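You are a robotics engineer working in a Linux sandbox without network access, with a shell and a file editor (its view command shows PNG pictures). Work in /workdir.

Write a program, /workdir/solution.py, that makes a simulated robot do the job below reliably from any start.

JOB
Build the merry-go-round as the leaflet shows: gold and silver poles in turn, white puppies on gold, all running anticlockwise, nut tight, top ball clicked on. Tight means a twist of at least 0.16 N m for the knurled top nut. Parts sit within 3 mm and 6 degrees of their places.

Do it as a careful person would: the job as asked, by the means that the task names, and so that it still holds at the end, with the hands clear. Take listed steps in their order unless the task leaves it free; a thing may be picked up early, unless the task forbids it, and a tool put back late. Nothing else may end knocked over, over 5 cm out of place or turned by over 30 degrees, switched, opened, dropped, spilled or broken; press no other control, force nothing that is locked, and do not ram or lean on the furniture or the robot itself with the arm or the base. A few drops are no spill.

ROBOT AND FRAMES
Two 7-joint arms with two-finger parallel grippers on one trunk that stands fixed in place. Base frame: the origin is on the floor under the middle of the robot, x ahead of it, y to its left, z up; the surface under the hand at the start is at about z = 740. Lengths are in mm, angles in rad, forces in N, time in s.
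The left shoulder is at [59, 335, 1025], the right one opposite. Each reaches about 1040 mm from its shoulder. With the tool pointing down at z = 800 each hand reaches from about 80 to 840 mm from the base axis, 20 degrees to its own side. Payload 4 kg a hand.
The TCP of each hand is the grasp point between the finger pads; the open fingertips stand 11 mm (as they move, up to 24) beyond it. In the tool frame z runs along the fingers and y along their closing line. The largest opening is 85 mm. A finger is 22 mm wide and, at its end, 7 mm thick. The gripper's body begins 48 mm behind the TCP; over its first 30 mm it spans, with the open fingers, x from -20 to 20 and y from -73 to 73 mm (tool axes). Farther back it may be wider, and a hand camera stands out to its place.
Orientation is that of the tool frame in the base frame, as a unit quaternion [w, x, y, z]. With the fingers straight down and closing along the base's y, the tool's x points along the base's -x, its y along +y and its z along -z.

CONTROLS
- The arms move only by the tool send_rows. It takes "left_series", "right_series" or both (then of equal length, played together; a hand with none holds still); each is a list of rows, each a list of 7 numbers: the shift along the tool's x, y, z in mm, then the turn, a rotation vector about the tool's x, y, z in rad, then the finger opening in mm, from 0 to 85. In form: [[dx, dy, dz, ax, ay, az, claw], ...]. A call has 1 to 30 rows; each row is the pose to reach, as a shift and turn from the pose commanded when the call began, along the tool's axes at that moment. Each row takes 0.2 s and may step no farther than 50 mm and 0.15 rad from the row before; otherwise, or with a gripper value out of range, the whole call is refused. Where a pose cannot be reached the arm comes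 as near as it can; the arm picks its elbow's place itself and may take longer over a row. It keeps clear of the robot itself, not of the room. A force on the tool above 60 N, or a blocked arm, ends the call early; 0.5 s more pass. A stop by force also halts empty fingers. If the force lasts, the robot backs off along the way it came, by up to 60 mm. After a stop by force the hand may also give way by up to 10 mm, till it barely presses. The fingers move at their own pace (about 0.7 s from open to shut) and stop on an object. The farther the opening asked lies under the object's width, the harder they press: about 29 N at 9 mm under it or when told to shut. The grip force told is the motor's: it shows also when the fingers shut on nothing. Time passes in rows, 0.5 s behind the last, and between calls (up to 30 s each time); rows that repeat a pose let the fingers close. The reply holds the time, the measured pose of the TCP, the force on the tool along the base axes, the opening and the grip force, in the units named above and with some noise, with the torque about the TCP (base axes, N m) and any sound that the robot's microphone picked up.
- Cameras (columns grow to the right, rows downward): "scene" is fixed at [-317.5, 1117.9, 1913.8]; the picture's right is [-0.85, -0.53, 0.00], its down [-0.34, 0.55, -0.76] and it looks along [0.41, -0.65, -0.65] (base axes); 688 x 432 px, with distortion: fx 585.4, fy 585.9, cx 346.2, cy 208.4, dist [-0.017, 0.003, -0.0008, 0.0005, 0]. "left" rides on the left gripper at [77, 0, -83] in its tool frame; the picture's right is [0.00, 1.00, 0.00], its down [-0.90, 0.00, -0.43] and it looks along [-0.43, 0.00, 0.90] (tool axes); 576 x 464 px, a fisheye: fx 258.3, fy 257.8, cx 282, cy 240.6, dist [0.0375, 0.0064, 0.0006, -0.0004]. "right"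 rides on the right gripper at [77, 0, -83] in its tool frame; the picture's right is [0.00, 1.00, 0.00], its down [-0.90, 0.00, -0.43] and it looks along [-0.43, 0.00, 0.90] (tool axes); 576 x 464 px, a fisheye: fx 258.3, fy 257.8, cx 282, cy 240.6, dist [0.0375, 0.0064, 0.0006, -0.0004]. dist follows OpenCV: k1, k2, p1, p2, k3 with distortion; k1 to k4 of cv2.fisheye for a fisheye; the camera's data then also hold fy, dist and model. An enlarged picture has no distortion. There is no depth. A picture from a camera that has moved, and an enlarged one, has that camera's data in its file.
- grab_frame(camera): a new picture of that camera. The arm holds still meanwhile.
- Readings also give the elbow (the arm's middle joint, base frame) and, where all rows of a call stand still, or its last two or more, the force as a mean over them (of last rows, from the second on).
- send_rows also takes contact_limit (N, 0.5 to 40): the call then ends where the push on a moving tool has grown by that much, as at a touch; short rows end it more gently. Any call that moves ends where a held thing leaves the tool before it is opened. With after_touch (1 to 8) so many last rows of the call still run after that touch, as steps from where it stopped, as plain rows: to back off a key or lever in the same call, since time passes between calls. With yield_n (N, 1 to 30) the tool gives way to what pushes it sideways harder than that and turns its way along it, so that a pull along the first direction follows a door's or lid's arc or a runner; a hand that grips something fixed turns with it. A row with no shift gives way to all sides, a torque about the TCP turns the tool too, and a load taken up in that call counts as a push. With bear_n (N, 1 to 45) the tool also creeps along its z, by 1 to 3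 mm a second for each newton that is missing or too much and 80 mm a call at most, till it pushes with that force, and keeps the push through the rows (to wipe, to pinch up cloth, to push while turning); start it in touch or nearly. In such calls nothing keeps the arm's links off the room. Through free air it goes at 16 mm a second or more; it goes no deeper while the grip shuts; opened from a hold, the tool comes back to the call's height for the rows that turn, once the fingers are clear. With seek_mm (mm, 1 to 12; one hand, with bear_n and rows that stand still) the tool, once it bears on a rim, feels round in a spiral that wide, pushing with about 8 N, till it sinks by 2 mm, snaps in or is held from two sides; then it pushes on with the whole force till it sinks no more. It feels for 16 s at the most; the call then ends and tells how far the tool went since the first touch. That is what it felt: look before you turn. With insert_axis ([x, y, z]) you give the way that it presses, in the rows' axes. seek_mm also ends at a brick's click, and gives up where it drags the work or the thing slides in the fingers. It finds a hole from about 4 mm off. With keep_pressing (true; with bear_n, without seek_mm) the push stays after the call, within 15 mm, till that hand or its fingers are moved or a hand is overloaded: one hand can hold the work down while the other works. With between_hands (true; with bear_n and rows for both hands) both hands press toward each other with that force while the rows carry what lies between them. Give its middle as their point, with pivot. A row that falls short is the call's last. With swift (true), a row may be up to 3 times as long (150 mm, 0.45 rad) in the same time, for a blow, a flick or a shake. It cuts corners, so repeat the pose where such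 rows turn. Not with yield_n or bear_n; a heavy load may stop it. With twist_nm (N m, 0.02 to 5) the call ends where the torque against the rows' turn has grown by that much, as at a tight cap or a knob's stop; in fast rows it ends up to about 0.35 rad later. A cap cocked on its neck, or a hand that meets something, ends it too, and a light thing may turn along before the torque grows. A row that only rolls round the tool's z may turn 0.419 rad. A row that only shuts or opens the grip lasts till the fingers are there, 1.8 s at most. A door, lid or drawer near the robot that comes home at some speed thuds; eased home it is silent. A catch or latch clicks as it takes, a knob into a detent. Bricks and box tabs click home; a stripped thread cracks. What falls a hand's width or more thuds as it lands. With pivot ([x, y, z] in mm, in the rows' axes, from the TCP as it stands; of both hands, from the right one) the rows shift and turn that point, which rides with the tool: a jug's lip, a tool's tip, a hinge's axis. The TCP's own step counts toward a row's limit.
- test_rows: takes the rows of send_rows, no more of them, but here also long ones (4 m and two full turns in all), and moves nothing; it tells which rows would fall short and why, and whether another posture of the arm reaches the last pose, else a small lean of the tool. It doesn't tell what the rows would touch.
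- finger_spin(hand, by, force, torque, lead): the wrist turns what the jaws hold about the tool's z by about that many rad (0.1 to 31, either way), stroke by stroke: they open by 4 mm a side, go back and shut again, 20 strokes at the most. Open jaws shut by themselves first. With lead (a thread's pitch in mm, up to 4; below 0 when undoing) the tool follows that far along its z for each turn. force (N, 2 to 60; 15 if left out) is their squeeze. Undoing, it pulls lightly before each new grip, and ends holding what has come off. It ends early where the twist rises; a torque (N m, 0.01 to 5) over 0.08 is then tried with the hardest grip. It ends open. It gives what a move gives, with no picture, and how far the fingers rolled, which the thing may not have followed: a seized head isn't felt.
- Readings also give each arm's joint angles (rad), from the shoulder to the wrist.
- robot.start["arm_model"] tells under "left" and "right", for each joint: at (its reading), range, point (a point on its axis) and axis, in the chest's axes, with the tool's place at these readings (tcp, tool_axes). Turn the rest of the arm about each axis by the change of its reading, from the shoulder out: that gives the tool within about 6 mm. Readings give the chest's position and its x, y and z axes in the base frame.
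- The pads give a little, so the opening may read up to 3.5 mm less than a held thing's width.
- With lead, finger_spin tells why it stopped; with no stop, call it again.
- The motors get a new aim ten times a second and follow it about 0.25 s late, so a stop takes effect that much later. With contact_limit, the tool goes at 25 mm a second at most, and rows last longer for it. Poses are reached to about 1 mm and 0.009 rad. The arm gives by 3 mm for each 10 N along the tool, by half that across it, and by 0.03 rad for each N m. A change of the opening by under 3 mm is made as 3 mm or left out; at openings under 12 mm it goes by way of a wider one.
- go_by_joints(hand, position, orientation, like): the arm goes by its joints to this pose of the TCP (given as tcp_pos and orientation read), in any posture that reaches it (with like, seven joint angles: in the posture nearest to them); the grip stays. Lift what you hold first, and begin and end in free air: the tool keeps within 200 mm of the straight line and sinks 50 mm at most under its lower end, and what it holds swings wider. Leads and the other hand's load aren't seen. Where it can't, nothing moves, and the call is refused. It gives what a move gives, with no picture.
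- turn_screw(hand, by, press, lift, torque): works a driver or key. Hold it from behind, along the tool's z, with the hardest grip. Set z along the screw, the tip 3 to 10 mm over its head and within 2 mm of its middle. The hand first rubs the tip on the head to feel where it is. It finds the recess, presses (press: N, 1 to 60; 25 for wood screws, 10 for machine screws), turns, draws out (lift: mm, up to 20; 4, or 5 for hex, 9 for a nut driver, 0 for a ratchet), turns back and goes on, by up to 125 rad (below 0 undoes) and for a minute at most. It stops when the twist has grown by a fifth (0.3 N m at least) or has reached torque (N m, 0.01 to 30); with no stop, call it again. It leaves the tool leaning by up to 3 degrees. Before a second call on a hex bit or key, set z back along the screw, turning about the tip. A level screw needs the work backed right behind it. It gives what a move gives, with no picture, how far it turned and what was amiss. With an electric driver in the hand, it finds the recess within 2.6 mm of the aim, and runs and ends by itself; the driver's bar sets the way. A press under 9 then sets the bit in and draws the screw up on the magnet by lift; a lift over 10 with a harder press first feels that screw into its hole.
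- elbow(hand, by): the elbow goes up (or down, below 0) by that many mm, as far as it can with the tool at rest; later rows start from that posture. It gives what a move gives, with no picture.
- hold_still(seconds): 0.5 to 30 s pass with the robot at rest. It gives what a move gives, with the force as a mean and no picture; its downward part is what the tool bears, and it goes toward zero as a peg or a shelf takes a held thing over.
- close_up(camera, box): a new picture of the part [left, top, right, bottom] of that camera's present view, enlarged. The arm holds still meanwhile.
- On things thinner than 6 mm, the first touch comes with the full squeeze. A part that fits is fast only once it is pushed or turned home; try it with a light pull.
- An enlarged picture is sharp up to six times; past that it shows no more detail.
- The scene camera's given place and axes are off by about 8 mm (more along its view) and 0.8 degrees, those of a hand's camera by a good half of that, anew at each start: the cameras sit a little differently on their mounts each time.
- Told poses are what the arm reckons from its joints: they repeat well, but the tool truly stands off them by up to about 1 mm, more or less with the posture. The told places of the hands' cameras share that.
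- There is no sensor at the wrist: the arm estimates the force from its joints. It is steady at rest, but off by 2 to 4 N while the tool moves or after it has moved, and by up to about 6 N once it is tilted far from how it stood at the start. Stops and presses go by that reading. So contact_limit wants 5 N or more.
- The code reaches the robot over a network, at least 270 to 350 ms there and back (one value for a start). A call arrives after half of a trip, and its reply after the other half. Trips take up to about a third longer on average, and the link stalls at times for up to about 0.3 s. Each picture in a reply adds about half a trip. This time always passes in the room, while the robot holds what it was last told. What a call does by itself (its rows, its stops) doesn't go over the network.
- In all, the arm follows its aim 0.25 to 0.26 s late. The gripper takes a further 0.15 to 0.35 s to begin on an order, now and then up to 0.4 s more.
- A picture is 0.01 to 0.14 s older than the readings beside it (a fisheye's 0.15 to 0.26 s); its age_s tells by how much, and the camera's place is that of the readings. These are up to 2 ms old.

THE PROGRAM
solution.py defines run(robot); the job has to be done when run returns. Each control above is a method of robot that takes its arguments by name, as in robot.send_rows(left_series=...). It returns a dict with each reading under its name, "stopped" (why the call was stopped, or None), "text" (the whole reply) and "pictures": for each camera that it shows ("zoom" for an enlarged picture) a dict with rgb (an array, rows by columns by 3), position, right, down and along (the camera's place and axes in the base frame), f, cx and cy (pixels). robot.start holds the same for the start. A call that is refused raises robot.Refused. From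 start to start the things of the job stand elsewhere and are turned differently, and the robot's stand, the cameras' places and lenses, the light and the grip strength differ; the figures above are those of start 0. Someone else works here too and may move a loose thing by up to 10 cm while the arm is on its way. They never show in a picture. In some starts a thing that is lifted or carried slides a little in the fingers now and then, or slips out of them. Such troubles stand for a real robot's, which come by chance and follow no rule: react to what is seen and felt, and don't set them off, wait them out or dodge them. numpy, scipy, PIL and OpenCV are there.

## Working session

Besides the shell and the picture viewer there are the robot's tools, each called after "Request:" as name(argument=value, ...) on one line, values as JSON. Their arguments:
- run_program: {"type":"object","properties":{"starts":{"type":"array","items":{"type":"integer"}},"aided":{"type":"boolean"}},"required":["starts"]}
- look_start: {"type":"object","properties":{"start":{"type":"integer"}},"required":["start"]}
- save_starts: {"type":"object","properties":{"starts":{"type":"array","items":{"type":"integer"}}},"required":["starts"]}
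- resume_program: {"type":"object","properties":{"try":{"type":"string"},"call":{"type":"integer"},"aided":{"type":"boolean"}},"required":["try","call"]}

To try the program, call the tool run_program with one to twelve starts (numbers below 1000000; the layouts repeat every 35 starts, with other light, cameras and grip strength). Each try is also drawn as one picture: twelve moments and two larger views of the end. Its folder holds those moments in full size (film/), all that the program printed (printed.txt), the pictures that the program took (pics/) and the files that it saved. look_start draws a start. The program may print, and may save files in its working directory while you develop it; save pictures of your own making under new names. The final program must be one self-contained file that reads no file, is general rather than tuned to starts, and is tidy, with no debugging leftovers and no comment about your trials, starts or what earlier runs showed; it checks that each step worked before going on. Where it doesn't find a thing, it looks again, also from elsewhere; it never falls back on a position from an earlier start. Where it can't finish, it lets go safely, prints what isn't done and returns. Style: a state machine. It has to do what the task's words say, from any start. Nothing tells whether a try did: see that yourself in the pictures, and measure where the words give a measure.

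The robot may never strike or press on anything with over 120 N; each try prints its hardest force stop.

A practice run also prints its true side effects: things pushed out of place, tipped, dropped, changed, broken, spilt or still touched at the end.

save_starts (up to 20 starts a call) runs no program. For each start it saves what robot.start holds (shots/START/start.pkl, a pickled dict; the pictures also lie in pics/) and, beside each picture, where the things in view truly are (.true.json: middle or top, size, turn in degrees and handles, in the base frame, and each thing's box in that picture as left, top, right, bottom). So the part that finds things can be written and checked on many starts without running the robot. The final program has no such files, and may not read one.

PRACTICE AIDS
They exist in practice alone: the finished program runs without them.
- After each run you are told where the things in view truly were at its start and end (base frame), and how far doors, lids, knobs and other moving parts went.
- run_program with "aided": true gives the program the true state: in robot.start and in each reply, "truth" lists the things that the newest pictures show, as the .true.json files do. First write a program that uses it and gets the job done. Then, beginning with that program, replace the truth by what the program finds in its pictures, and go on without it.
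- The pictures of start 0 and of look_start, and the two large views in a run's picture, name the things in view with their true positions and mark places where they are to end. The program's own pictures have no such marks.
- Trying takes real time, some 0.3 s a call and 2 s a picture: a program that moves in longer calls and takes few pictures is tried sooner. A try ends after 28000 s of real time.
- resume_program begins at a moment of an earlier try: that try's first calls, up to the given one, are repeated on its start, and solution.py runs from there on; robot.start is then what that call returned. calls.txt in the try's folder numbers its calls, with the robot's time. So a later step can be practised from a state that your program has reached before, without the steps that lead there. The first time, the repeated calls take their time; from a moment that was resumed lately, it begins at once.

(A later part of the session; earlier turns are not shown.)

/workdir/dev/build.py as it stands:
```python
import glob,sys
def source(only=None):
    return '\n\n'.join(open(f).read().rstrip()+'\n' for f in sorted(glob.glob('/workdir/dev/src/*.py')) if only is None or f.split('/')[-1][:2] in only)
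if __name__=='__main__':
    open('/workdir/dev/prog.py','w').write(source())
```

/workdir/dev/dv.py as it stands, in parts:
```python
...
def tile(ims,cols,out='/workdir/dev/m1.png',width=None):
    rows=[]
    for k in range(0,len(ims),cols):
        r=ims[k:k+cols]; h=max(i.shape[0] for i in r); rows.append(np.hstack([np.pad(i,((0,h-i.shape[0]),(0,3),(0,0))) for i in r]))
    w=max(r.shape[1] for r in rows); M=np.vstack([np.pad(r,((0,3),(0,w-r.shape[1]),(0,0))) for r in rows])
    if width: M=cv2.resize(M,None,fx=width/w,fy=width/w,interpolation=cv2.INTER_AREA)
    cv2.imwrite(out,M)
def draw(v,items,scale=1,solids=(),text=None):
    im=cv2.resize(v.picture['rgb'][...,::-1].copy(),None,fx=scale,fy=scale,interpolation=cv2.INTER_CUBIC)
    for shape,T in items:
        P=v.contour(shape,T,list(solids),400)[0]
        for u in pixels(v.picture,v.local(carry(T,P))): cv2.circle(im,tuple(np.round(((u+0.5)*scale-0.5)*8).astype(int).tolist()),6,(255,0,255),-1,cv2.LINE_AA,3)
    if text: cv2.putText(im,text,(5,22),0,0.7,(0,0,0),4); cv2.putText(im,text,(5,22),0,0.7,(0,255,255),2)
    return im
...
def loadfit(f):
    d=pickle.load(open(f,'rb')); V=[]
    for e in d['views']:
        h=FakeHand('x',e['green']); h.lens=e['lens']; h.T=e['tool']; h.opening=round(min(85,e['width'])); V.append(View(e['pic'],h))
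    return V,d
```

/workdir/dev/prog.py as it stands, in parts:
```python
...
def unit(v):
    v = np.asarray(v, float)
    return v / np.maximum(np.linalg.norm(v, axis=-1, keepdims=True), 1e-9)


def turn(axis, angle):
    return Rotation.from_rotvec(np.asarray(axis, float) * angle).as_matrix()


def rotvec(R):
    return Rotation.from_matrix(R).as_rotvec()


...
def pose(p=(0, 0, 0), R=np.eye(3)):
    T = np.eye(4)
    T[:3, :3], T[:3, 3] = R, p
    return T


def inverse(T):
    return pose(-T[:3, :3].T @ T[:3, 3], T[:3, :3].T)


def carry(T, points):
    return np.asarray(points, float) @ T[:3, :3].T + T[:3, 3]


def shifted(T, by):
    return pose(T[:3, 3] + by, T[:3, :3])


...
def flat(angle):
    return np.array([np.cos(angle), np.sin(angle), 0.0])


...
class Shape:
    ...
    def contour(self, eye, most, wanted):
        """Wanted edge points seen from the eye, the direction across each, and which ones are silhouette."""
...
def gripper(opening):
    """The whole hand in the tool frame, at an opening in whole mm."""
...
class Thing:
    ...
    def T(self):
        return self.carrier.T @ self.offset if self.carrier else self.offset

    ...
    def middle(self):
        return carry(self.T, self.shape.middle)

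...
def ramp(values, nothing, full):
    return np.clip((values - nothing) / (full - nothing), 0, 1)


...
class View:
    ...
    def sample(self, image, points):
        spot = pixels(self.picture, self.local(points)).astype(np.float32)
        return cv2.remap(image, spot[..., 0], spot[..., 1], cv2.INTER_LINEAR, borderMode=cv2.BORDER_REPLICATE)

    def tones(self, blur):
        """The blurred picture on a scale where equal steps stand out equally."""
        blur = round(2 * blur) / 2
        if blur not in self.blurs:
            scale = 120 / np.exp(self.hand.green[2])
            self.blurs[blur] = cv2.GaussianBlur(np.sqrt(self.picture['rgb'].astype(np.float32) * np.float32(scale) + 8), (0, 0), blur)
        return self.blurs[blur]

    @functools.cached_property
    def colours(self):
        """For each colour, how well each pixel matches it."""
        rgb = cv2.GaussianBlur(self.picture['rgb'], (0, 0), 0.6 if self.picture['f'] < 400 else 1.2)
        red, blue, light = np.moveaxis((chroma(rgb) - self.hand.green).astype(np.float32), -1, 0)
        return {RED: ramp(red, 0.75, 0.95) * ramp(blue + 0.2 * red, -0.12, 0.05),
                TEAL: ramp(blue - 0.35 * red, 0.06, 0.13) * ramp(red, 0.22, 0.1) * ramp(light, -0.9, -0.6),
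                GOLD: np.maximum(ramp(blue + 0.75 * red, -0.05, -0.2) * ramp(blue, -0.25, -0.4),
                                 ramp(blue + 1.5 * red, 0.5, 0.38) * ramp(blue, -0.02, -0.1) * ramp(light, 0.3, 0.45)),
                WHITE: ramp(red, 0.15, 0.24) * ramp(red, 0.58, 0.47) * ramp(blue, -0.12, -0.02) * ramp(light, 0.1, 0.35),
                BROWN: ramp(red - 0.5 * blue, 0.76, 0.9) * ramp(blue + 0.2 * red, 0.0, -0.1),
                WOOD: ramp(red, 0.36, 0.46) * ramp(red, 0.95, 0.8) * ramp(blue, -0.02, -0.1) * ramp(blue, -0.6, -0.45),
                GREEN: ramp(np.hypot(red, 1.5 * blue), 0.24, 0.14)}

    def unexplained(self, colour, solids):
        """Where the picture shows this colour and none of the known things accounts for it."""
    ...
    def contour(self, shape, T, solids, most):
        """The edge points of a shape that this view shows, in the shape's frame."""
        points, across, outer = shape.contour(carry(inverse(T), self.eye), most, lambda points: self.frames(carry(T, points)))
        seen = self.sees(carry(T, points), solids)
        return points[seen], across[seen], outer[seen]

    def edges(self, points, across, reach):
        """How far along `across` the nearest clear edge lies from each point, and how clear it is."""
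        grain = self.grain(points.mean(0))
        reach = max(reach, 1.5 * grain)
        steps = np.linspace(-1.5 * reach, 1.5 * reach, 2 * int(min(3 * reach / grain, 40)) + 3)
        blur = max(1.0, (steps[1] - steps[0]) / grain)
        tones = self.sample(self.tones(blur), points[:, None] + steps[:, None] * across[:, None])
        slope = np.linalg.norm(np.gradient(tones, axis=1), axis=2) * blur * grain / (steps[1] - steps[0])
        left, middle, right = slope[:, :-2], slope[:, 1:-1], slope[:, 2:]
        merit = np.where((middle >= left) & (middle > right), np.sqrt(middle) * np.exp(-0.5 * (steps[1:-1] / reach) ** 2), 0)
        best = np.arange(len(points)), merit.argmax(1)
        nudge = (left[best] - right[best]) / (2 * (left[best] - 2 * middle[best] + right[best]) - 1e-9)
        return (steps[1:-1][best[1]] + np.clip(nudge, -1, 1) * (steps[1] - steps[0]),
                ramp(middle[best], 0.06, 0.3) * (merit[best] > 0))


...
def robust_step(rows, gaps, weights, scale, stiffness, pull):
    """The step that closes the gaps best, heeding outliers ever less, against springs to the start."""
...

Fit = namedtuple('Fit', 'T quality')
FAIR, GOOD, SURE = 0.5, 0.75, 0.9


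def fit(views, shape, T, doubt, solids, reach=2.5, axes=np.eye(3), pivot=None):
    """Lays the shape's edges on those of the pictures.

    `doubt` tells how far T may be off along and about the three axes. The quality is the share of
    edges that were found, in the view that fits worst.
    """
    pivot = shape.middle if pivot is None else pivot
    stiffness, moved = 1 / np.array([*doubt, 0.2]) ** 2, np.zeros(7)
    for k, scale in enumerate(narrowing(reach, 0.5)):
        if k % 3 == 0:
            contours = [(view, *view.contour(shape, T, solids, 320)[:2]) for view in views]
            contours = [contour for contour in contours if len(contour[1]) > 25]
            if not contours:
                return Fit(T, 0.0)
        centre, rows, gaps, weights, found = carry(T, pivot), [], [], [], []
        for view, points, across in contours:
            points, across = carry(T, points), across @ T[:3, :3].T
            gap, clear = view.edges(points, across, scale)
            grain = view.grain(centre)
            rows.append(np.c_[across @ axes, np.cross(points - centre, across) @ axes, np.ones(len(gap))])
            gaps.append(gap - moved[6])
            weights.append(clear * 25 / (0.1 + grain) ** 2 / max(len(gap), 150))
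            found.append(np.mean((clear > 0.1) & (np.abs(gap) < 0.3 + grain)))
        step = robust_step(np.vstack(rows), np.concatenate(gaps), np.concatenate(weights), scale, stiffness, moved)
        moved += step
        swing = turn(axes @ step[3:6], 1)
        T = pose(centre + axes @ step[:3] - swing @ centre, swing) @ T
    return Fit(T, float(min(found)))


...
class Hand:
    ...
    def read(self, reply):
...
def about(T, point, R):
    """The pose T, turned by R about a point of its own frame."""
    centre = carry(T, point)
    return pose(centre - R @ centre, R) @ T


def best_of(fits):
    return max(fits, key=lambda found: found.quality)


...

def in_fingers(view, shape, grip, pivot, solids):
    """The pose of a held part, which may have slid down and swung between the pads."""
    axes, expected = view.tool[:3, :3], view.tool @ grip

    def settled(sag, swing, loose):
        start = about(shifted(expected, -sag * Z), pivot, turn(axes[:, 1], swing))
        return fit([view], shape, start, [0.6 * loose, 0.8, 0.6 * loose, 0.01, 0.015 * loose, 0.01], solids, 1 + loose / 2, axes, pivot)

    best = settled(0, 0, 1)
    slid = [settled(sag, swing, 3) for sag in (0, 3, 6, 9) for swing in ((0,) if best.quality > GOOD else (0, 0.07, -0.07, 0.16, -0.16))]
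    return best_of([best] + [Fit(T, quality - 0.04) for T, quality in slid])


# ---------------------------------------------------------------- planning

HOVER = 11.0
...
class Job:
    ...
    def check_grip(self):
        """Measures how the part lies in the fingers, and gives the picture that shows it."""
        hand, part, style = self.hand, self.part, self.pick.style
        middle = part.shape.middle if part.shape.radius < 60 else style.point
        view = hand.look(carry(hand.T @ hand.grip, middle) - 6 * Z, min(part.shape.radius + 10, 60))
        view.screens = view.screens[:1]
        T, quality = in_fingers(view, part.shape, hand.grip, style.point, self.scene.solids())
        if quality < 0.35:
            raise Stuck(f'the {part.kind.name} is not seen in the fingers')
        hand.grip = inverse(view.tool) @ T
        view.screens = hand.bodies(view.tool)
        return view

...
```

View /workdir/dev/m1.png

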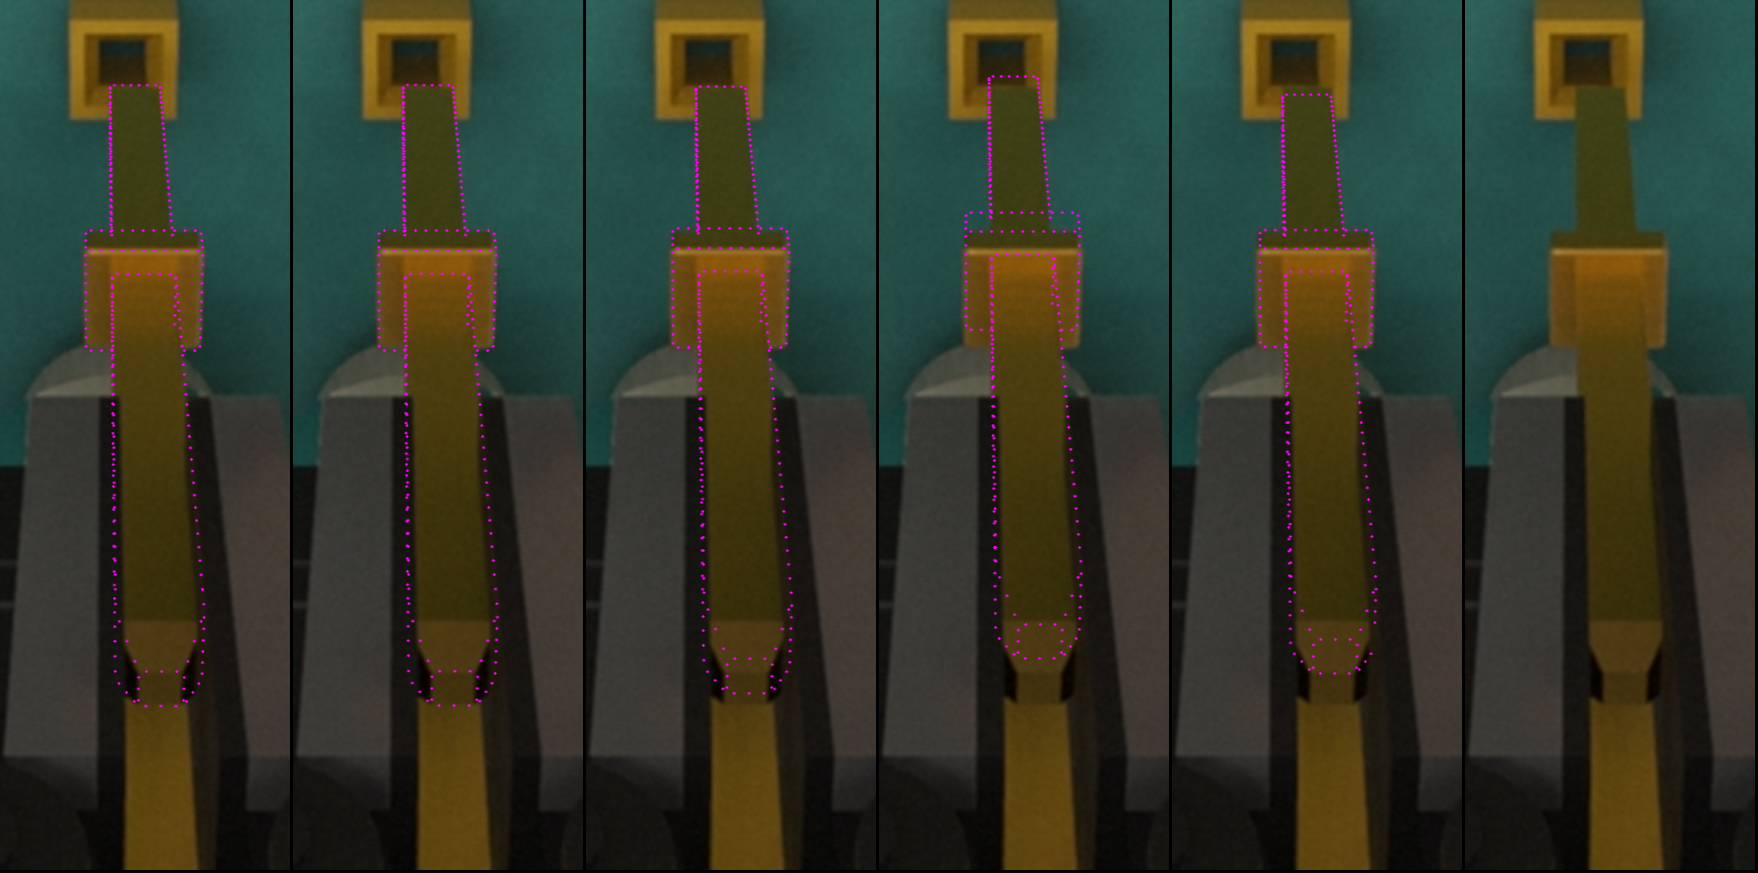

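```bash
cd /workdir/dev; cp -r src src_v2; python3 - <<'E'
import re
f='src/30_vision.py'; s=open(f).read()
s=s.replace('''Fit = namedtuple('Fit', 'T quality')
FAIR, GOOD, SURE = 0.5, 0.75, 0.9
''','''Fit = namedtuple('Fit', 'T quality')
FAIR, GOOD, SURE = 0.5, 0.75, 0.9


def share_found(across, gap, clear, grain):
    """The share of a shape's edges that the picture shows; edges of a rare direction count for more."""
    alike = ((across @ across.T) ** 8).mean(1)
    return float(np.average((clear > 0.1) & (np.abs(gap) < 0.3 + grain), weights=1 / (alike + 0.08)))
''')
s=s.replace('''            found.append(np.mean((clear > 0.1) & (np.abs(gap) < 0.3 + grain)))
        step = robust_step(np.vstack(rows), np.concatenate(gaps), np.concatenate(weights), scale, stiffness, moved)''','''            found.append((across, gap, clear, grain))
        step = robust_step(np.vstack(rows), np.concatenate(gaps), np.concatenate(weights), scale, stiffness, moved)''')
s=s.replace('''        T = pose(centre + axes @ step[:3] - swing @ centre, swing) @ T
    return Fit(T, float(min(found)))''','''        T = pose(centre + axes @ step[:3] - swing @ centre, swing) @ T
    return Fit(T, min(share_found(*edges) for edges in found))''')
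s=s.replace('''            found.append(np.mean((clear > 0.1) & (np.abs(gap) < 0.3 + grain)))
        step = robust_step(np.vstack(rows), np.concatenate(gaps), np.concatenate(weights),
''','''            found.append(share_found(across, gap, clear, grain))
        step = robust_step(np.vstack(rows), np.concatenate(gaps), np.concatenate(weights),
''')
open(f,'w').write(s)
f='src/55_find.py'; s=open(f).read()
i=s.index('def in_fingers')
s=s[:i]+'''def in_fingers(view, shape, grip, pivot, solids):
    """The pose of a held part, which may have slid down and swung between the pads."""
    closing, expected = view.tool[:3, 1], view.tool @ grip
    level = unit(np.cross(closing, Z))
    axes = np.column_stack([level, closing, np.cross(level, closing)])

    def settled(sag, swing, loose):
        start = about(shifted(expected, -sag * Z), pivot, turn(closing, swing))
        return fit([view], shape, start, [0.4, 0.8, 0.6 * loose, 0.01, 0.015 * loose, 0.01], solids, 1 + loose / 2, axes, pivot)

    best = settled(0, 0, 1)
    swings = (0,) if best.quality > GOOD else (0, 0.07, -0.07, 0.16, -0.16)
    slid = [settled(sag, swing, 3) for sag in (0, 2.5, 5, 7.5, 10) for swing in swings]
    return best_of([best] + [Fit(T, quality - 0.03) for T, quality in slid])
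'''
open(f,'w').write(s)
f='src/70_job.py'; s=open(f).read()
s=s.replace("view.screens = view.screens[:1]\n","view.screens = [(gripper(round(hand.width - 1.5)), view.tool)]\n")
open(f,'w').write(s)
E
python3 build.py; cat > t18.py <<'E'
"""re-run in_fingers on saved held views"""
from dv import *
import prog as P,re,os
K={k.name:k for k in vars(P).values() if isinstance(k,Kind)}
for run in sys.argv[1:]:
  for l in open(run+'/log.txt'):
    m=re.match(r'\s+held#(\d+) q=([\d.]+)',l)
    if not m: continue
    V,d=loadfit(f'{run}/fits/{int(m[1]):03d}.pkl'); v=V[0]; k=K[d['part']]; sh=k.shape; T0=d['T']; w=d['views'][0]['width']
    v.screens=[(gripper(round(w-1.5)),v.tool)]; g=inverse(v.tool)@T0
    st=min(k.grips,key=lambda s:abs(s.width-w)+np.linalg.norm(carry(g,s.point)-carry(s.grip,s.point)))
    r=in_fingers(v,sh,g,st.point,[]); c=v.tool[:3,1]; lv=unit(np.cross(c,Z)); ax=np.column_stack([lv,c,np.cross(lv,c)])
    def fm(T): return '%5.1f %5.1f %5.1f r%5.1f'%(*((carry(T,st.point)-carry(T0,st.point))@ax),np.degrees(rotvec(T[:3,:3]@T0[:3,:3].T)@c))
    print(run[-10:],m[1].rjust(3),d['part'].ljust(12),'old',m[2],fm(d['found']),'| new %.2f'%r.quality,fm(r.T),'*'*int(np.linalg.norm(r.T[:3,3]-d['found'][:3,3])>1))
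E
grep -c "held#" ../runs/*/log.txt | grep -v ":0"; time python3 t18.py ../runs/024_start5 ../runs/024_start14 ../runs/024_start1
```

```text
../runs/010_start7/log.txt:3
../runs/011_start7/log.txt:1
../runs/012_start7/log.txt:3
../runs/013_start7/log.txt:1
../runs/014_start7/log.txt:4
../runs/015_start7/log.txt:5
../runs/016_start7/log.txt:5
../runs/017_start7/log.txt:4
../runs/018_start7/log.txt:2
../runs/019_start7/log.txt:8
../runs/020_start7/log.txt:2
../runs/021_start7/log.txt:1
../runs/022_start7/log.txt:1
../runs/023_start7/log.txt:2
../runs/024_start1/log.txt:29
../runs/024_start14/log.txt:2
../runs/024_start5/log.txt:7
024_start5   4 bearing ring old 0.94   2.2   0.1  -0.2 r  0.2 | new 0.90   0.2  -0.1   0.4 r  0.5 *
024_start5  10 turntable    old 0.90   0.1   0.3   0.3 r  0.2 | new 0.89   0.0   0.3   0.2 r  0.3 
024_start5  16 drum         old 0.99   0.4   0.1  -0.5 r  0.3 | new 0.99   0.3   0.1  -0.6 r  0.3 
024_start5  22 spacer       old 0.85   0.7   0.0   0.9 r  0.7 | new 0.95   0.1   0.0   1.0 r  0.3 
024_start5  28 gold pole    old 0.86   0.0   0.0   0.0 r  0.3 | new 0.98   0.0   0.1   0.0 r  0.3 
024_start5  34 silver pole  old 0.86   0.0  -0.1  -0.0 r -0.1 | new 0.96  -0.0  -0.0  -0.9 r -0.6 *
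024_start5  40 gold pole    old 0.90   1.5   0.3  -4.8 r -1.4 | new 0.97  -0.1  -0.0  -0.1 r -0.0 *
24_start14   4 bearing ring old 0.88   1.3   0.3   0.3 r -0.9 | new 0.81   0.1   0.3   0.8 r -0.6 *
24_start14  13 turntable    old 0.88  -0.2   0.5  -0.0 r -0.3 | new 0.88  -0.1   0.5  -0.0 r -0.3 
024_start1   4 bearing ring old 0.86   1.1   0.1  -0.1 r  0.5 | new 0.91   0.1   0.2   0.2 r  0.6 *
024_start1  12 turntable    old 0.78  -0.3  -0.4  -0.3 r  5.1 | new 0.76  -0.0  -0.3  -0.3 r  5.0 
024_start1  21 drum         old 1.00   0.3   0.1  -0.2 r  0.1 | new 0.98   0.2   0.1  -0.2 r  0.1 
024_start1  27 spacer       old 0.91   1.2   0.2  -0.0 r  0.9 | new 0.98   0.2   0.1   0.3 r  0.6 
024_start1  33 gold pole    old 0.89  -0.1   0.1  -2.8 r -1.3 | new 0.94  -0.0   0.1  -2.7 r -1.1 
024_start1  39 silver pole  old 0.91   0.5   0.1   0.3 r -0.4 | new 0.99   0.3   0.1   0.4 r -0.6 
024_start1  48 gold pole    old 0.86   0.8   0.1  -2.5 r -0.6 | new 0.97  -0.0   0.1  -0.2 r -0.3 *
024_start1  54 silver pole  old 0.87   0.5   0.1  -2.1 r -0.3 | new 0.91   0.0   0.1  -1.7 r -0.6 
024_start1  60 gold pole    old 0.83   1.1   0.2  -2.4 r  0.2 | new 0.95   0.0   0.1   0.0 r -0.1 *
024_start1  66 silver pole  old 0.88  -0.3   0.2  -0.2 r -0.3 | new 0.96  -0.1   0.2  -1.0 r -0.4 
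024_start1  73 white puppy  old 0.94  -0.1  -2.0   0.2 r -0.6 | new 0.95  -0.0  -2.0   0.2 r -0.6 
024_start1  82 white puppy  old 0.82  -0.2   0.2  -0.1 r -0.4 | new 0.89   0.1  -1.9  -4.8 r -1.5 *
024_start1  89 white puppy  old 0.87  -0.8  -1.8  -6.7 r -1.4 | new 0.87  -0.0  -2.1  -7.1 r -1.0 
024_start1  93 white puppy  old 0.94   0.0   0.0   0.0 r  0.3 | new 0.92   0.0   0.0   0.0 r  0.3 
024_start1 102 brown puppy  old 0.94  -0.2  -2.2   0.5 r -0.8 | new 0.94  -0.0  -2.1   0.4 r -0.9 
024_start1 110 brown puppy  old 0.82  -0.2  -1.9  -6.1 r -0.6 | new 0.85   0.0  -1.4  -0.0 r  0.1 *
024_start1 114 brown puppy  old 0.94  -0.2  -0.3  -0.2 r -0.1 | new 0.94  -0.1  -0.3  -0.2 r -0.1 
024_start1 119 brown puppy  old 0.93   0.0  -2.1  -1.5 r -1.2 | new 0.95  -0.0  -2.1  -1.4 r -1.2 
024_start1 126 brown puppy  old 0.93  -0.1  -0.1  -0.1 r  0.0 | new 0.94  -0.1  -0.2  -0.0 r -0.0 
024_start1 130 brown puppy  old 0.88   0.4  -1.9   1.0 r -1.3 | new 0.88   0.1  -1.9   1.4 r -1.0 
024_start1 134 brown puppy  old 0.93  -0.0  -0.1   0.1 r  0.1 | new 0.93  -0.0  -0.1   0.1 r  0.1 
024_start1 139 brown puppy  old 0.88  -1.3  -2.1  -1.7 r -1.9 | new 0.90  -0.2  -2.1  -3.0 r -3.0 *
024_start1 143 brown puppy  old 0.93  -0.3  -0.1  -2.2 r  3.3 | new 0.90   0.0  -0.1  -0.9 r  1.1 *
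024_start1 148 brown puppy  old 0.93  -1.2  -2.0  -4.0 r -0.5 | new 0.92  -0.0  -2.0  -5.7 r -1.3 *
024_start1 152 brown puppy  old 0.97  -0.1  -0.2   0.1 r -0.5 | new 0.97  -0.1  -0.2   0.1 r -0.5 
024_start1 157 brown puppy  old 0.84   0.0  -0.2   0.0 r -0.0 | new 0.85   0.1  -0.5   0.1 r -0.0 
024_start1 161 brown puppy  old 0.84   0.2  -0.2   0.2 r -0.1 | new 0.87   0.1  -1.2  -9.3 r -1.6 *
024_start1 165 brown puppy  old 0.85  -1.0  -1.3  -5.7 r  1.2 | new 0.86   0.1  -1.0  -9.8 r -1.4 *
024_start1 169 brown puppy  old 0.87  -0.1  -0.1   0.1 r  0.2 | new 0.88  -0.0  -0.1   0.1 r  0.1 
real	0m16.968s
user	0m16.916s
sys	0m0.146s
```

```bash
cd /workdir/dev; cat > t19.py <<'E'
from dv import *
import prog as P
K={k.name:k for k in vars(P).values() if isinstance(k,Kind)}; ims=[]
for f in sys.argv[1:]:
    V,d=loadfit(f); v=V[0]; k=K[d['part']]; sh=k.shape; T0=d['T']; w=d['views'][0]['width']
    v.screens=[(gripper(round(w-1.5)),v.tool)]; g=inverse(v.tool)@T0
    st=min(k.grips,key=lambda s:abs(s.width-w)+np.linalg.norm(carry(g,s.point)-carry(s.grip,s.point)))
    r=in_fingers(v,sh,g,st.point,[])
    ims+=[draw(v,[(sh,T)],1.6)[150:850,330:600] for T in (d['found'],r.T)]
tile(ims,6)
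E
python3 t19.py ../runs/024_start1/fits/{161,082,110}.pkl
```

```text
(no output)
```

View /workdir/dev/m1.png

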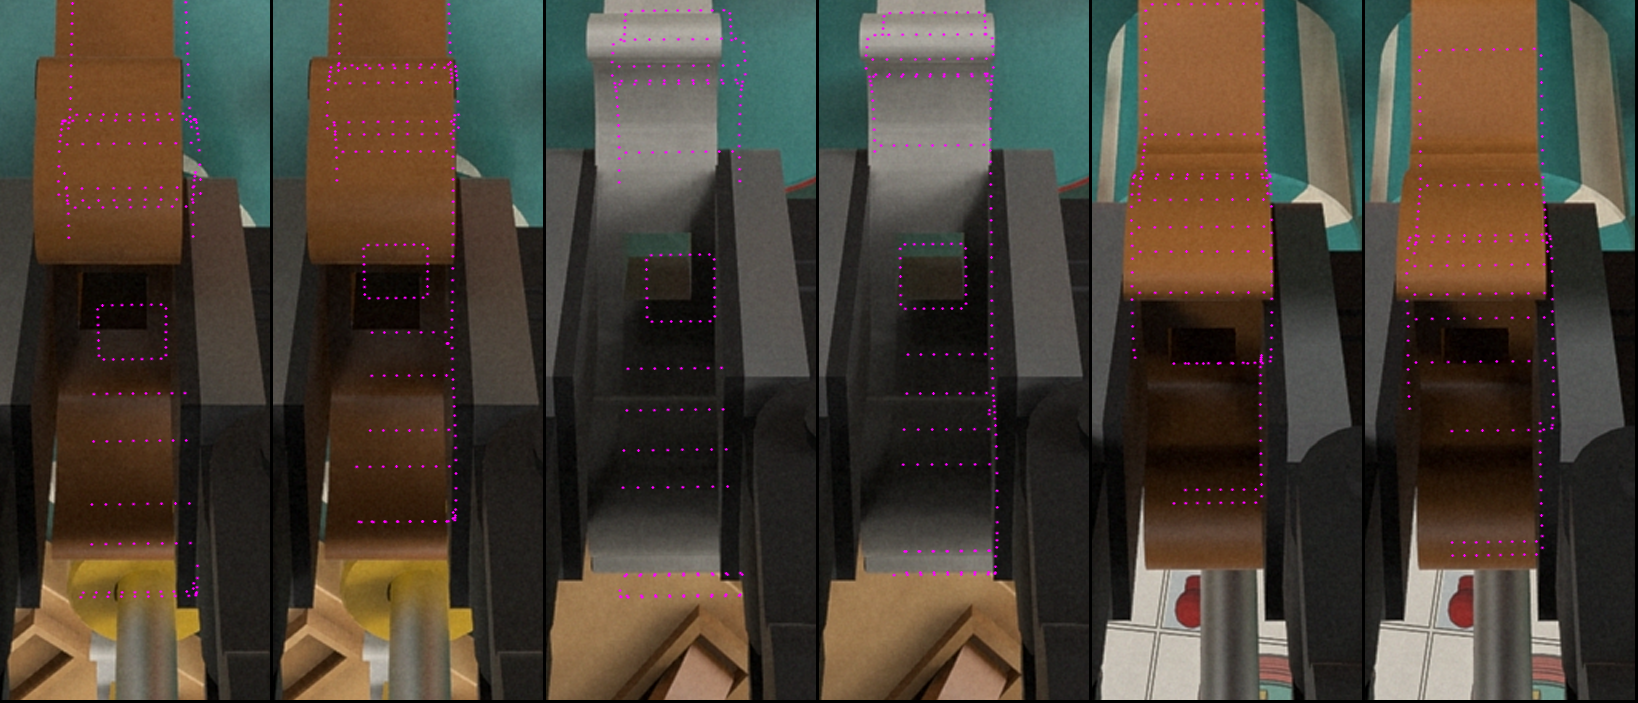

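```bash
cd /workdir/dev; cat > t20.py <<'E'
"""true vs shifted quality for edge-test variants"""
from dv import *
import prog as P,re,os,collections
K={k.name:k for k in vars(P).values() if isinstance(k,Kind)}
def records(runs):
  for run in runs:
    for l in open(run+'/log.txt'):
        m=re.match(r'\s+(held|meas|fit)#(\d+) q=([\d.]+)',l)
        if not m or float(m[3])<0.7: continue
        V,d=loadfit(f'{run}/fits/{int(m[2]):03d}.pkl')
        if m[1]=='fit' and d['state']!='grasp': continue
        if 'start1/' in run+'/' and int(m[2])>68: continue
        if m[1]=='held': V[0].screens=[(gripper(round(d['views'][0]['width']-1.5)),V[0].tool)]
        yield run[-10:],m[1],int(m[2]),V,d
def probe(v,pts,ac,mm):
    grain=v.grain(pts.mean(0)); blur=round(2*max(1,mm/grain))/2; t=v.tones(blur)
    noise=np.median(np.linalg.norm(t[2::4,::4]-t[:-2:4,::4],axis=2))/2*blur
    st=np.arange(-12,13)*(0.3+grain)/4
    s=v.sample(t,pts[:,None]+st[:,None]*ac[:,None]); sl=np.linalg.norm(np.gradient(s,axis=1),axis=2)*blur*grain/(st[1]-st[0])
    pk=(sl[:,1:-1]>=sl[:,:-2])&(sl[:,1:-1]>sl[:,2:]); best=np.where(pk,sl[:,1:-1],0)[:,7:16].max(1)
    return best,noise,sl.max(1),grain
R=collections.defaultdict(list); rng=np.random.default_rng(0); N=collections.defaultdict(list)
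for run,tag,n,V,d in records(sys.argv[1:]):
    sh=K[d['part']].shape
    for v in V:
        pts,ac,_=v.contour(sh,d['found'],[],320)
        if len(pts)<26: continue
        pts=carry(d['found'],pts); ac=ac@d['found'][:3,:3].T; w=1/(((ac@ac.T)**8).mean(1)+0.08)
        C=(v.tool@v.hand.lens)[:3,:3]
        for mm in (0,0.15,0.25):
            res=[probe(v,pts+off,ac,mm) for off in [0]+[C@flat(a)*rng.uniform(2,4) for a in (0.8,2.3,3.9,5.5)]]
            N[run[-7:],tag,mm].append((res[0][1],res[0][3]))
            for name,f in dict(old=lambda b,z,m:b>0.084,z2=lambda b,z,m:b>2*z+0.04,z3=lambda b,z,m:b>3*z+0.02,z4=lambda b,z,m:b>4*z,z3d=lambda b,z,m:(b>2.5*z+0.02)&(b>0.4*m)).items():
                q=[np.average(f(*r[:3]),weights=w) for r in res]; R[tag,mm,name].append((q[0],np.mean(q[1:]),max(q[1:])))
for k in sorted(N): print(k,np.median(N[k],0).round(3))
for k in sorted(R):
    a=np.array(R[k]); print(k,len(a),'true p10/50',np.percentile(a[:,0],[3,10,50]).round(2),'false 50/90',np.percentile(a[:,2],[50,90,97]).round(2))
E
time python3 t20.py ../runs/024_start5 ../runs/024_start1 ../runs/01[4-9]_start7 ../runs/020_start7
```

```text
('_start1', 'fit', 0) [0.028 0.209]
('_start1', 'fit', 0.15) [0.028 0.209]
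('_start1', 'fit', 0.25) [0.029 0.209]
('_start1', 'held', 0) [0.036 0.234]
('_start1', 'held', 0.15) [0.037 0.234]
('_start1', 'held', 0.25) [0.039 0.234]
('_start1', 'meas', 0) [0.031 0.321]
('_start1', 'meas', 0.15) [0.031 0.321]
('_start1', 'meas', 0.25) [0.031 0.321]
('_start5', 'fit', 0) [0.037 0.211]
('_start5', 'fit', 0.15) [0.037 0.211]
('_start5', 'fit', 0.25) [0.039 0.211]
('_start5', 'held', 0) [0.046 0.237]
('_start5', 'held', 0.15) [0.046 0.237]
('_start5', 'held', 0.25) [0.047 0.237]
('_start5', 'meas', 0) [0.039 0.321]
('_start5', 'meas', 0.15) [0.039 0.321]
('_start5', 'meas', 0.25) [0.039 0.321]
('_start7', 'fit', 0) [0.031 0.209]
('_start7', 'fit', 0.15) [0.031 0.209]
('_start7', 'fit', 0.25) [0.031 0.209]
('_start7', 'held', 0) [0.038 0.22 ]
('_start7', 'held', 0.15) [0.038 0.22 ]
('_start7', 'held', 0.25) [0.038 0.22 ]
('_start7', 'meas', 0) [0.032 0.285]
('_start7', 'meas', 0.15) [0.032 0.285]
('_start7', 'meas', 0.25) [0.032 0.285]
('fit', 0, 'old') 44 true p10/50 [0.54 0.87 0.92] false 50/90 [0.54 0.64 0.72]
('fit', 0, 'z2') 44 true p10/50 [0.49 0.84 0.91] false 50/90 [0.48 0.58 0.59]
('fit', 0, 'z3') 44 true p10/50 [0.46 0.82 0.9 ] false 50/90 [0.44 0.54 0.57]
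('fit', 0, 'z3d') 44 true p10/50 [0.35 0.76 0.85] false 50/90 [0.39 0.47 0.5 ]
('fit', 0, 'z4') 44 true p10/50 [0.44 0.81 0.9 ] false 50/90 [0.42 0.53 0.55]
('fit', 0.15, 'old') 44 true p10/50 [0.52 0.87 0.92] false 50/90 [0.55 0.63 0.71]
('fit', 0.15, 'z2') 44 true p10/50 [0.47 0.84 0.91] false 50/90 [0.49 0.57 0.59]
('fit', 0.15, 'z3') 44 true p10/50 [0.46 0.82 0.9 ] false 50/90 [0.46 0.54 0.57]
('fit', 0.15, 'z3d') 44 true p10/50 [0.33 0.76 0.85] false 50/90 [0.39 0.45 0.51]
('fit', 0.15, 'z4') 44 true p10/50 [0.46 0.81 0.9 ] false 50/90 [0.43 0.52 0.55]
('fit', 0.25, 'old') 44 true p10/50 [0.46 0.84 0.92] false 50/90 [0.53 0.63 0.7 ]
('fit', 0.25, 'z2') 44 true p10/50 [0.42 0.82 0.91] false 50/90 [0.48 0.58 0.58]
('fit', 0.25, 'z3') 44 true p10/50 [0.39 0.81 0.9 ] false 50/90 [0.45 0.54 0.56]
('fit', 0.25, 'z3d') 44 true p10/50 [0.28 0.76 0.83] false 50/90 [0.38 0.47 0.5 ]
('fit', 0.25, 'z4') 44 true p10/50 [0.39 0.8  0.9 ] false 50/90 [0.43 0.53 0.54]
('held', 0, 'old') 46 true p10/50 [0.81 0.89 0.97] false 50/90 [0.57 0.69 0.8 ]
('held', 0, 'z2') 46 true p10/50 [0.61 0.85 0.95] false 50/90 [0.46 0.57 0.62]
('held', 0, 'z3') 46 true p10/50 [0.55 0.83 0.94] false 50/90 [0.41 0.53 0.61]
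('held', 0, 'z3d') 46 true p10/50 [0.56 0.77 0.89] false 50/90 [0.37 0.46 0.51]
('held', 0, 'z4') 46 true p10/50 [0.51 0.81 0.93] false 50/90 [0.39 0.5  0.59]
('held', 0.15, 'old') 46 true p10/50 [0.81 0.89 0.97] false 50/90 [0.56 0.69 0.77]
('held', 0.15, 'z2') 46 true p10/50 [0.61 0.85 0.95] false 50/90 [0.45 0.57 0.63]
('held', 0.15, 'z3') 46 true p10/50 [0.55 0.83 0.94] false 50/90 [0.42 0.55 0.6 ]
('held', 0.15, 'z3d') 46 true p10/50 [0.56 0.77 0.89] false 50/90 [0.38 0.47 0.56]
('held', 0.15, 'z4') 46 true p10/50 [0.51 0.81 0.93] false 50/90 [0.4  0.51 0.58]
('held', 0.25, 'old') 46 true p10/50 [0.79 0.87 0.97] false 50/90 [0.55 0.69 0.74]
('held', 0.25, 'z2') 46 true p10/50 [0.6  0.84 0.95] false 50/90 [0.44 0.57 0.7 ]
('held', 0.25, 'z3') 46 true p10/50 [0.54 0.82 0.94] false 50/90 [0.4  0.55 0.67]
('held', 0.25, 'z3d') 46 true p10/50 [0.55 0.75 0.88] false 50/90 [0.36 0.47 0.59]
('held', 0.25, 'z4') 46 true p10/50 [0.49 0.81 0.93] false 50/90 [0.38 0.52 0.65]
('meas', 0, 'old') 96 true p10/50 [0.63 0.86 0.95] false 50/90 [0.68 0.83 0.87]
('meas', 0, 'z2') 96 true p10/50 [0.57 0.81 0.94] false 50/90 [0.62 0.79 0.85]
('meas', 0, 'z3') 96 true p10/50 [0.54 0.8  0.94] false 50/90 [0.59 0.75 0.83]
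('meas', 0, 'z3d') 96 true p10/50 [0.41 0.72 0.87] false 50/90 [0.47 0.63 0.76]
('meas', 0, 'z4') 96 true p10/50 [0.5  0.79 0.93] false 50/90 [0.57 0.74 0.83]
('meas', 0.15, 'old') 96 true p10/50 [0.63 0.86 0.95] false 50/90 [0.68 0.83 0.86]
('meas', 0.15, 'z2') 96 true p10/50 [0.57 0.81 0.94] false 50/90 [0.61 0.77 0.84]
('meas', 0.15, 'z3') 96 true p10/50 [0.54 0.8  0.94] false 50/90 [0.58 0.75 0.82]
('meas', 0.15, 'z3d') 96 true p10/50 [0.41 0.72 0.87] false 50/90 [0.46 0.64 0.74]
('meas', 0.15, 'z4') 96 true p10/50 [0.5  0.79 0.93] false 50/90 [0.57 0.74 0.82]
('meas', 0.25, 'old') 96 true p10/50 [0.57 0.86 0.95] false 50/90 [0.69 0.82 0.86]
('meas', 0.25, 'z2') 96 true p10/50 [0.56 0.81 0.94] false 50/90 [0.61 0.77 0.84]
('meas', 0.25, 'z3') 96 true p10/50 [0.55 0.8  0.93] false 50/90 [0.59 0.75 0.83]
('meas', 0.25, 'z3d') 96 true p10/50 [0.38 0.72 0.87] false 50/90 [0.46 0.65 0.72]
('meas', 0.25, 'z4') 96 true p10/50 [0.51 0.79 0.93] false 50/90 [0.58 0.73 0.82]
real	0m10.167s
user	0m9.547s
sys	0m0.502s
```

```bash
cd /workdir/dev; python3 - <<'E'
f='src/30_vision.py'; s=open(f).read()
s=s.replace('''    @functools.cached_property
    def colours(self):''','''    @functools.cached_property
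    def noise(self):
        """The slope that the tones have where there is no edge."""
        tones = self.tones(1)
        return np.median(np.linalg.norm(tones[2::4, ::4] - tones[:-2:4, ::4], axis=2)) / 2

    @functools.cached_property
    def colours(self):''')
s=s.replace("ramp(middle[best], 0.06, 0.3) * (merit[best] > 0))","ramp(middle[best] - 3 * self.noise, 0, 0.22) * (merit[best] > 0))")
open(f,'w').write(s)
E
python3 build.py; cat > t21.py <<'E'
"""in_fingers: recover synthetic slides"""
from dv import *
import prog as P,re,os
K={k.name:k for k in vars(P).values() if isinstance(k,Kind)}
for run in sys.argv[1:]:
  for l in open(run+'/log.txt'):
    m=re.match(r'\s+held#(\d+) q=([\d.]+)',l)
    if not m or (run.endswith('024_start1') and int(m[1])>68): continue
    V,d=loadfit(f'{run}/fits/{int(m[1]):03d}.pkl'); v=V[0]; k=K[d['part']]; sh=k.shape; T0=d['T']; w=d['views'][0]['width']
    v.screens=[(gripper(round(w-1.5)),v.tool)]; g=inverse(v.tool)@T0
    st=min(k.grips,key=lambda s:abs(s.width-w)+np.linalg.norm(carry(g,s.point)-carry(s.grip,s.point)))
    r=in_fingers(v,sh,g,st.point,[]); c=v.tool[:3,1]; lv=unit(np.cross(c,Z)); ax=np.column_stack([lv,c,np.cross(lv,c)])
    def fm(T): return '%4.1f %4.1f %4.1f r%4.1f'%(*((carry(T,st.point)-carry(T0,st.point))@ax),np.degrees(rotvec(T[:3,:3]@T0[:3,:3].T)@c))
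    e=[]
    for sag,sw in ((2,0),(4,0.03),(7,-0.08)):
        r2=in_fingers(v,sh,inverse(v.tool)@about(shifted(r.T,sag*Z),st.point,turn(c,sw)),st.point,[]); dd=(r2.T[:3,3]-r.T[:3,3])@ax; e.append('%4.1f/%4.1f'%(dd[0],dd[2]))
    print(run[-10:],m[1].rjust(3),d['part'][:11].ljust(11),'old',m[2],fm(d['found']),'| %.2f'%r.quality,fm(r.T),'|',*e)
E
(python3 t21.py ../runs/01[0-6]_start7 > /tmp/a.txt & python3 t21.py ../runs/01[7-9]_start7 ../runs/02[0-3]_start7 ../runs/024_start5 > /tmp/b.txt; wait); cat /tmp/a.txt /tmp/b.txt
```

```text
010_start7   3 drum        old 0.95  0.5  0.2  0.6 r 0.3 | 0.97  0.3  0.2  0.7 r 0.3 |  0.2/-0.0  0.2/-0.0  0.2/-0.0
010_start7   5 drum        old 0.94 -0.5 -0.0 -4.2 r-0.8 | 0.97 -0.1 -0.1 -4.3 r-0.9 | -0.3/ 0.1 -0.1/ 0.0 -0.1/ 0.0
010_start7   9 spacer      old 0.97  0.2  0.7  0.2 r 0.6 | 0.97  0.1  0.5  0.2 r 0.6 | -0.2/ 0.1  0.1/-0.0  0.1/-0.0
011_start7   3 spacer      old 0.95  0.2  0.6 -0.0 r 0.5 | 0.97  0.1  0.5  0.0 r 0.5 | -0.0/-0.0  0.1/-0.1 -0.0/-0.0
012_start7   3 spacer      old 0.98  0.2  0.6  0.2 r 0.5 | 1.00  0.1  0.5  0.3 r 0.5 | -0.2/ 0.1  0.1/-0.0 -0.1/-0.0
012_start7   5 spacer      old 0.98  0.1  0.0 -0.1 r 0.2 | 0.95  0.1  0.0 -0.1 r 0.2 | -0.2/ 0.1  0.1/-0.0  0.2/-0.0
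012_start7   9 gold pole   old 0.93 -0.0  0.6 -0.0 r-0.2 | 0.88 -0.0  0.5 -0.0 r-0.3 | -0.1/ 0.3  0.2/-0.2  0.4/-0.7
013_start7   3 gold pole   old 0.94 -0.1  0.6 -0.0 r-0.1 | 0.89 -0.1  0.5 -0.1 r-0.2 | -0.0/ 0.2  0.1/-0.1 -0.0/ 0.2
014_start7   3 gold pole   old 0.95 -0.1  0.5 -0.1 r-0.2 | 0.91 -0.1  0.5 -0.1 r-0.2 | -0.1/ 0.2  0.1/-0.2 -0.1/ 0.2
014_start7   5 gold pole   old 0.99 -0.0  0.0 -0.0 r 0.0 | 0.97 -0.0 -0.1 -0.1 r 0.0 |  0.1/-0.1  0.1/-0.2  0.1/-0.1
014_start7   9 silver pole old 0.94  0.0  0.6 -0.0 r-0.1 | 0.91  0.0  0.5 -0.8 r-0.8 | -0.0/ 0.1 -0.1/ 0.0  0.2/-0.1
014_start7  11 silver pole old 0.93  0.0  0.1  0.0 r-0.0 | 0.87  0.0 -0.0 -0.0 r-0.1 |  1.4/-0.9  1.6/-0.9  1.5/-0.9
015_start7   3 gold pole   old 0.98 -0.1  0.9 -0.0 r 0.0 | 0.98 -0.0  0.6 -0.0 r 0.0 | -0.2/ 1.9 -2.9/-3.1  5.2/ 2.3
015_start7   5 gold pole   old 0.99  0.1  0.1  0.0 r-0.1 | 1.00 -0.0 -0.0 -0.0 r-0.0 | -0.1/ 2.0 -2.8/ 1.0  0.1/-0.4
015_start7   9 silver pole old 0.94  0.0  0.5 -0.0 r-0.2 | 0.99  0.0  0.4 -0.0 r-0.2 |  0.1/-0.1 -0.1/ 0.1  0.1/-0.1
015_start7  11 silver pole old 0.55  0.4  0.3  0.2 r-3.5 | 0.32  0.0  0.1 -1.6 r 6.3 | -14.7/ 2.1 -2.1/ 0.1 -2.0/ 0.1
015_start7  13 silver pole old 0.93  0.5 -0.0 -3.1 r 3.7 | 0.95  0.2 -0.0 -3.0 r 3.5 | -0.1/ 0.1 -0.3/ 0.5 -0.3/ 0.7
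016_start7   3 silver pole old 0.95 -0.1  0.6 -0.2 r-0.1 | 0.96 -0.0  0.5 -0.1 r-0.1 | -0.1/ 0.3  0.3/-0.6 -0.1/ 0.2
016_start7   5 silver pole old 0.98 -0.0  0.2 -0.1 r-0.0 | 0.40 -0.1  0.0 -1.3 r 5.6 | -0.8/-0.2 -2.5/ 4.3 -2.5/ 4.4
016_start7   9 gold pole   old 0.93 -0.1  0.8 -0.1 r-0.1 | 0.97 -0.1  0.4 -0.1 r-0.1 | -0.1/ 0.4 -0.3/ 1.0  0.3/-0.8
016_start7  11 gold pole   old 0.95 -0.4  0.1 -0.2 r-0.0 | 0.94 -0.1  0.1 -1.3 r-0.0 | -0.1/ 0.5 -3.4/ 4.1 -0.1/ 0.5
016_start7  15 silver pole old 0.94 -0.1  0.6 -0.2 r-0.4 | 0.93 -0.0  0.5 -0.2 r-0.3 |  0.4/-0.4  0.5/-0.5  0.5/-0.4
017_start7   4 silver pole old 0.97 -0.2  0.5 -0.1 r 0.0 | 0.98 -0.1  0.4 -0.2 r 0.1 |  0.1/-0.2 -0.1/ 1.3  0.0/ 0.1
017_start7   8 silver pole old 0.94  0.1  0.5 -0.1 r-0.1 | 0.90  0.0  0.4 -0.0 r-0.1 | -0.5/-0.5 -0.9/-0.8  0.9/ 1.0
017_start7  15 white puppy old 0.83  0.0  0.2  0.1 r 0.2 | 0.79  0.1  0.1 -5.2 r10.5 | -0.1/ 1.1 -0.0/ 0.1  1.4/ 6.8
017_start7  22 white puppy old 0.88 -0.3  0.1 -3.7 r 2.2 | 0.79 -0.4  0.1 -3.5 r 2.7 | -0.4/ 1.6 -0.6/ 0.8 -1.7/ 1.6
018_start7   5 white puppy old 0.91  0.0  0.2  0.1 r 0.0 | 0.87  0.0  0.3  0.1 r 0.0 | -0.5/ 1.5 -0.7/ 1.0 -0.8/ 1.1
018_start7  12 white puppy old 0.83 -0.5  0.2 -9.0 r 0.1 | 0.84 -0.1  0.2 -10.9 r 3.1 | -0.0/ 0.0  0.1/-0.0 -0.0/ 0.0
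019_start7   5 brown puppy old 0.92 -0.1  0.2 -0.1 r-0.4 | 0.90 -0.0  0.2 -0.1 r-0.4 |  0.1/ 0.0 -0.3/-0.7  0.1/ 0.0
019_start7  10 brown puppy old 0.94 -0.1  0.2 -0.1 r-0.5 | 0.88  0.0  0.2 -0.1 r-0.6 | -0.0/ 0.0  0.0/-0.0 -0.0/ 0.0
019_start7  17 brown puppy old 0.93  0.2  0.2  0.3 r 0.3 | 0.83  0.1  0.3  0.3 r 0.4 |  0.1/ 0.0 -0.1/-0.1  0.1/ 0.0
019_start7  22 brown puppy old 0.94  0.1  0.3  0.2 r 0.5 | 0.91  0.0  0.4  0.2 r 0.5 | -0.1/-0.0 -0.0/ 0.0 -0.1/-0.0
019_start7  27 brown puppy old 0.89  0.1  0.5  0.1 r 0.1 | 0.82  0.0  0.5  0.1 r 0.1 | -0.0/-0.0 -0.1/ 0.0  0.2/ 0.1
019_start7  54 canopy      old 0.94 -0.1  0.3  0.2 r-0.2 | 0.96 -0.1  0.4  0.2 r-0.2 |  0.0/-0.2  0.1/-0.2 -0.0/ 0.1
019_start7  61 canopy      old 0.97 -0.1  0.2  0.1 r 0.4 | 0.96 -0.0  0.2  0.1 r 0.4 |  0.1/-0.2 -0.0/ 0.0 -0.0/ 0.0
019_start7  68 canopy      old 0.99 -0.1  0.1  0.2 r-0.3 | 0.99 -0.0  0.1  0.2 r-0.3 |  0.0/-0.1  0.1/-0.1  0.1/-0.1
020_start7  30 canopy      old 0.95  0.0  0.3  0.2 r-0.2 | 0.93  0.0  0.4  0.2 r-0.2 |  0.1/-0.3  0.1/-0.3  0.0/-0.1
020_start7  37 bead        old 0.93 -0.2  0.6  0.3 r 0.1 | 0.89 -0.2  0.6  0.2 r 0.1 | -0.7/ 0.9 -1.5/ 1.6 -0.6/ 0.6
021_start7   4 nut         old 0.89  0.2  0.6  0.5 r 2.5 | 0.96 -0.9  0.5 -2.0 r 0.3 | -0.5/ 0.6  0.2/-0.4  0.2/-0.3
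022_start7   4 nut         old 0.91 -0.2  0.5  0.1 r-0.3 | 0.95 -0.5  0.5 -0.8 r-0.2 | -0.6/ 0.7 -0.1/ 0.1 -0.1/ 0.2
023_start7   4 nut         old 0.92  0.0  0.5  0.2 r-0.2 | 0.98 -0.3  0.5 -0.6 r-0.1 | -0.6/ 0.7  0.1/-0.2  0.0/-0.1
023_start7  10 top ball    old 0.82 -0.0  0.6  0.3 r 0.1 | 0.92 -0.1  0.6  0.4 r 0.1 |  0.3/ 0.2 -0.5/-0.1 -0.3/-0.0
024_start5   4 bearing rin old 0.94  2.2  0.1 -0.2 r 0.2 | 0.87  0.2 -0.1  0.4 r 0.5 |  0.1/-0.0  0.1/-0.0  0.2/-0.0
024_start5  10 turntable   old 0.90  0.1  0.3  0.3 r 0.2 | 0.87  0.1  0.3  0.3 r 0.2 |  0.1/ 0.4  0.1/ 0.2  0.1/ 0.3
024_start5  16 drum        old 0.99  0.4  0.1 -0.5 r 0.3 | 1.00  0.3  0.1 -0.6 r 0.3 |  0.3/ 0.7  0.1/ 0.1 -0.0/-0.2
024_start5  22 spacer      old 0.85  0.7  0.0  0.9 r 0.7 | 0.95  0.1  0.0  1.0 r 0.2 | -0.2/ 0.1 -0.1/ 0.0  0.2/-0.0
024_start5  28 gold pole   old 0.86  0.0  0.0  0.0 r 0.3 | 0.98  0.0  0.1  0.0 r 0.3 | -0.3/ 0.3 -0.3/ 0.2 -0.0/-0.0
024_start5  34 silver pole old 0.86  0.0 -0.1 -0.0 r-0.1 | 0.91  0.1 -0.0 -1.2 r-0.6 | -0.2/ 0.4 -0.2/ 0.3 -0.2/ 0.3
024_start5  40 gold pole   old 0.90  1.5  0.3 -4.8 r-1.4 | 0.95 -0.1  0.0 -0.1 r-0.1 |  0.0/-0.1  0.0/-0.2  0.0/-0.1
```

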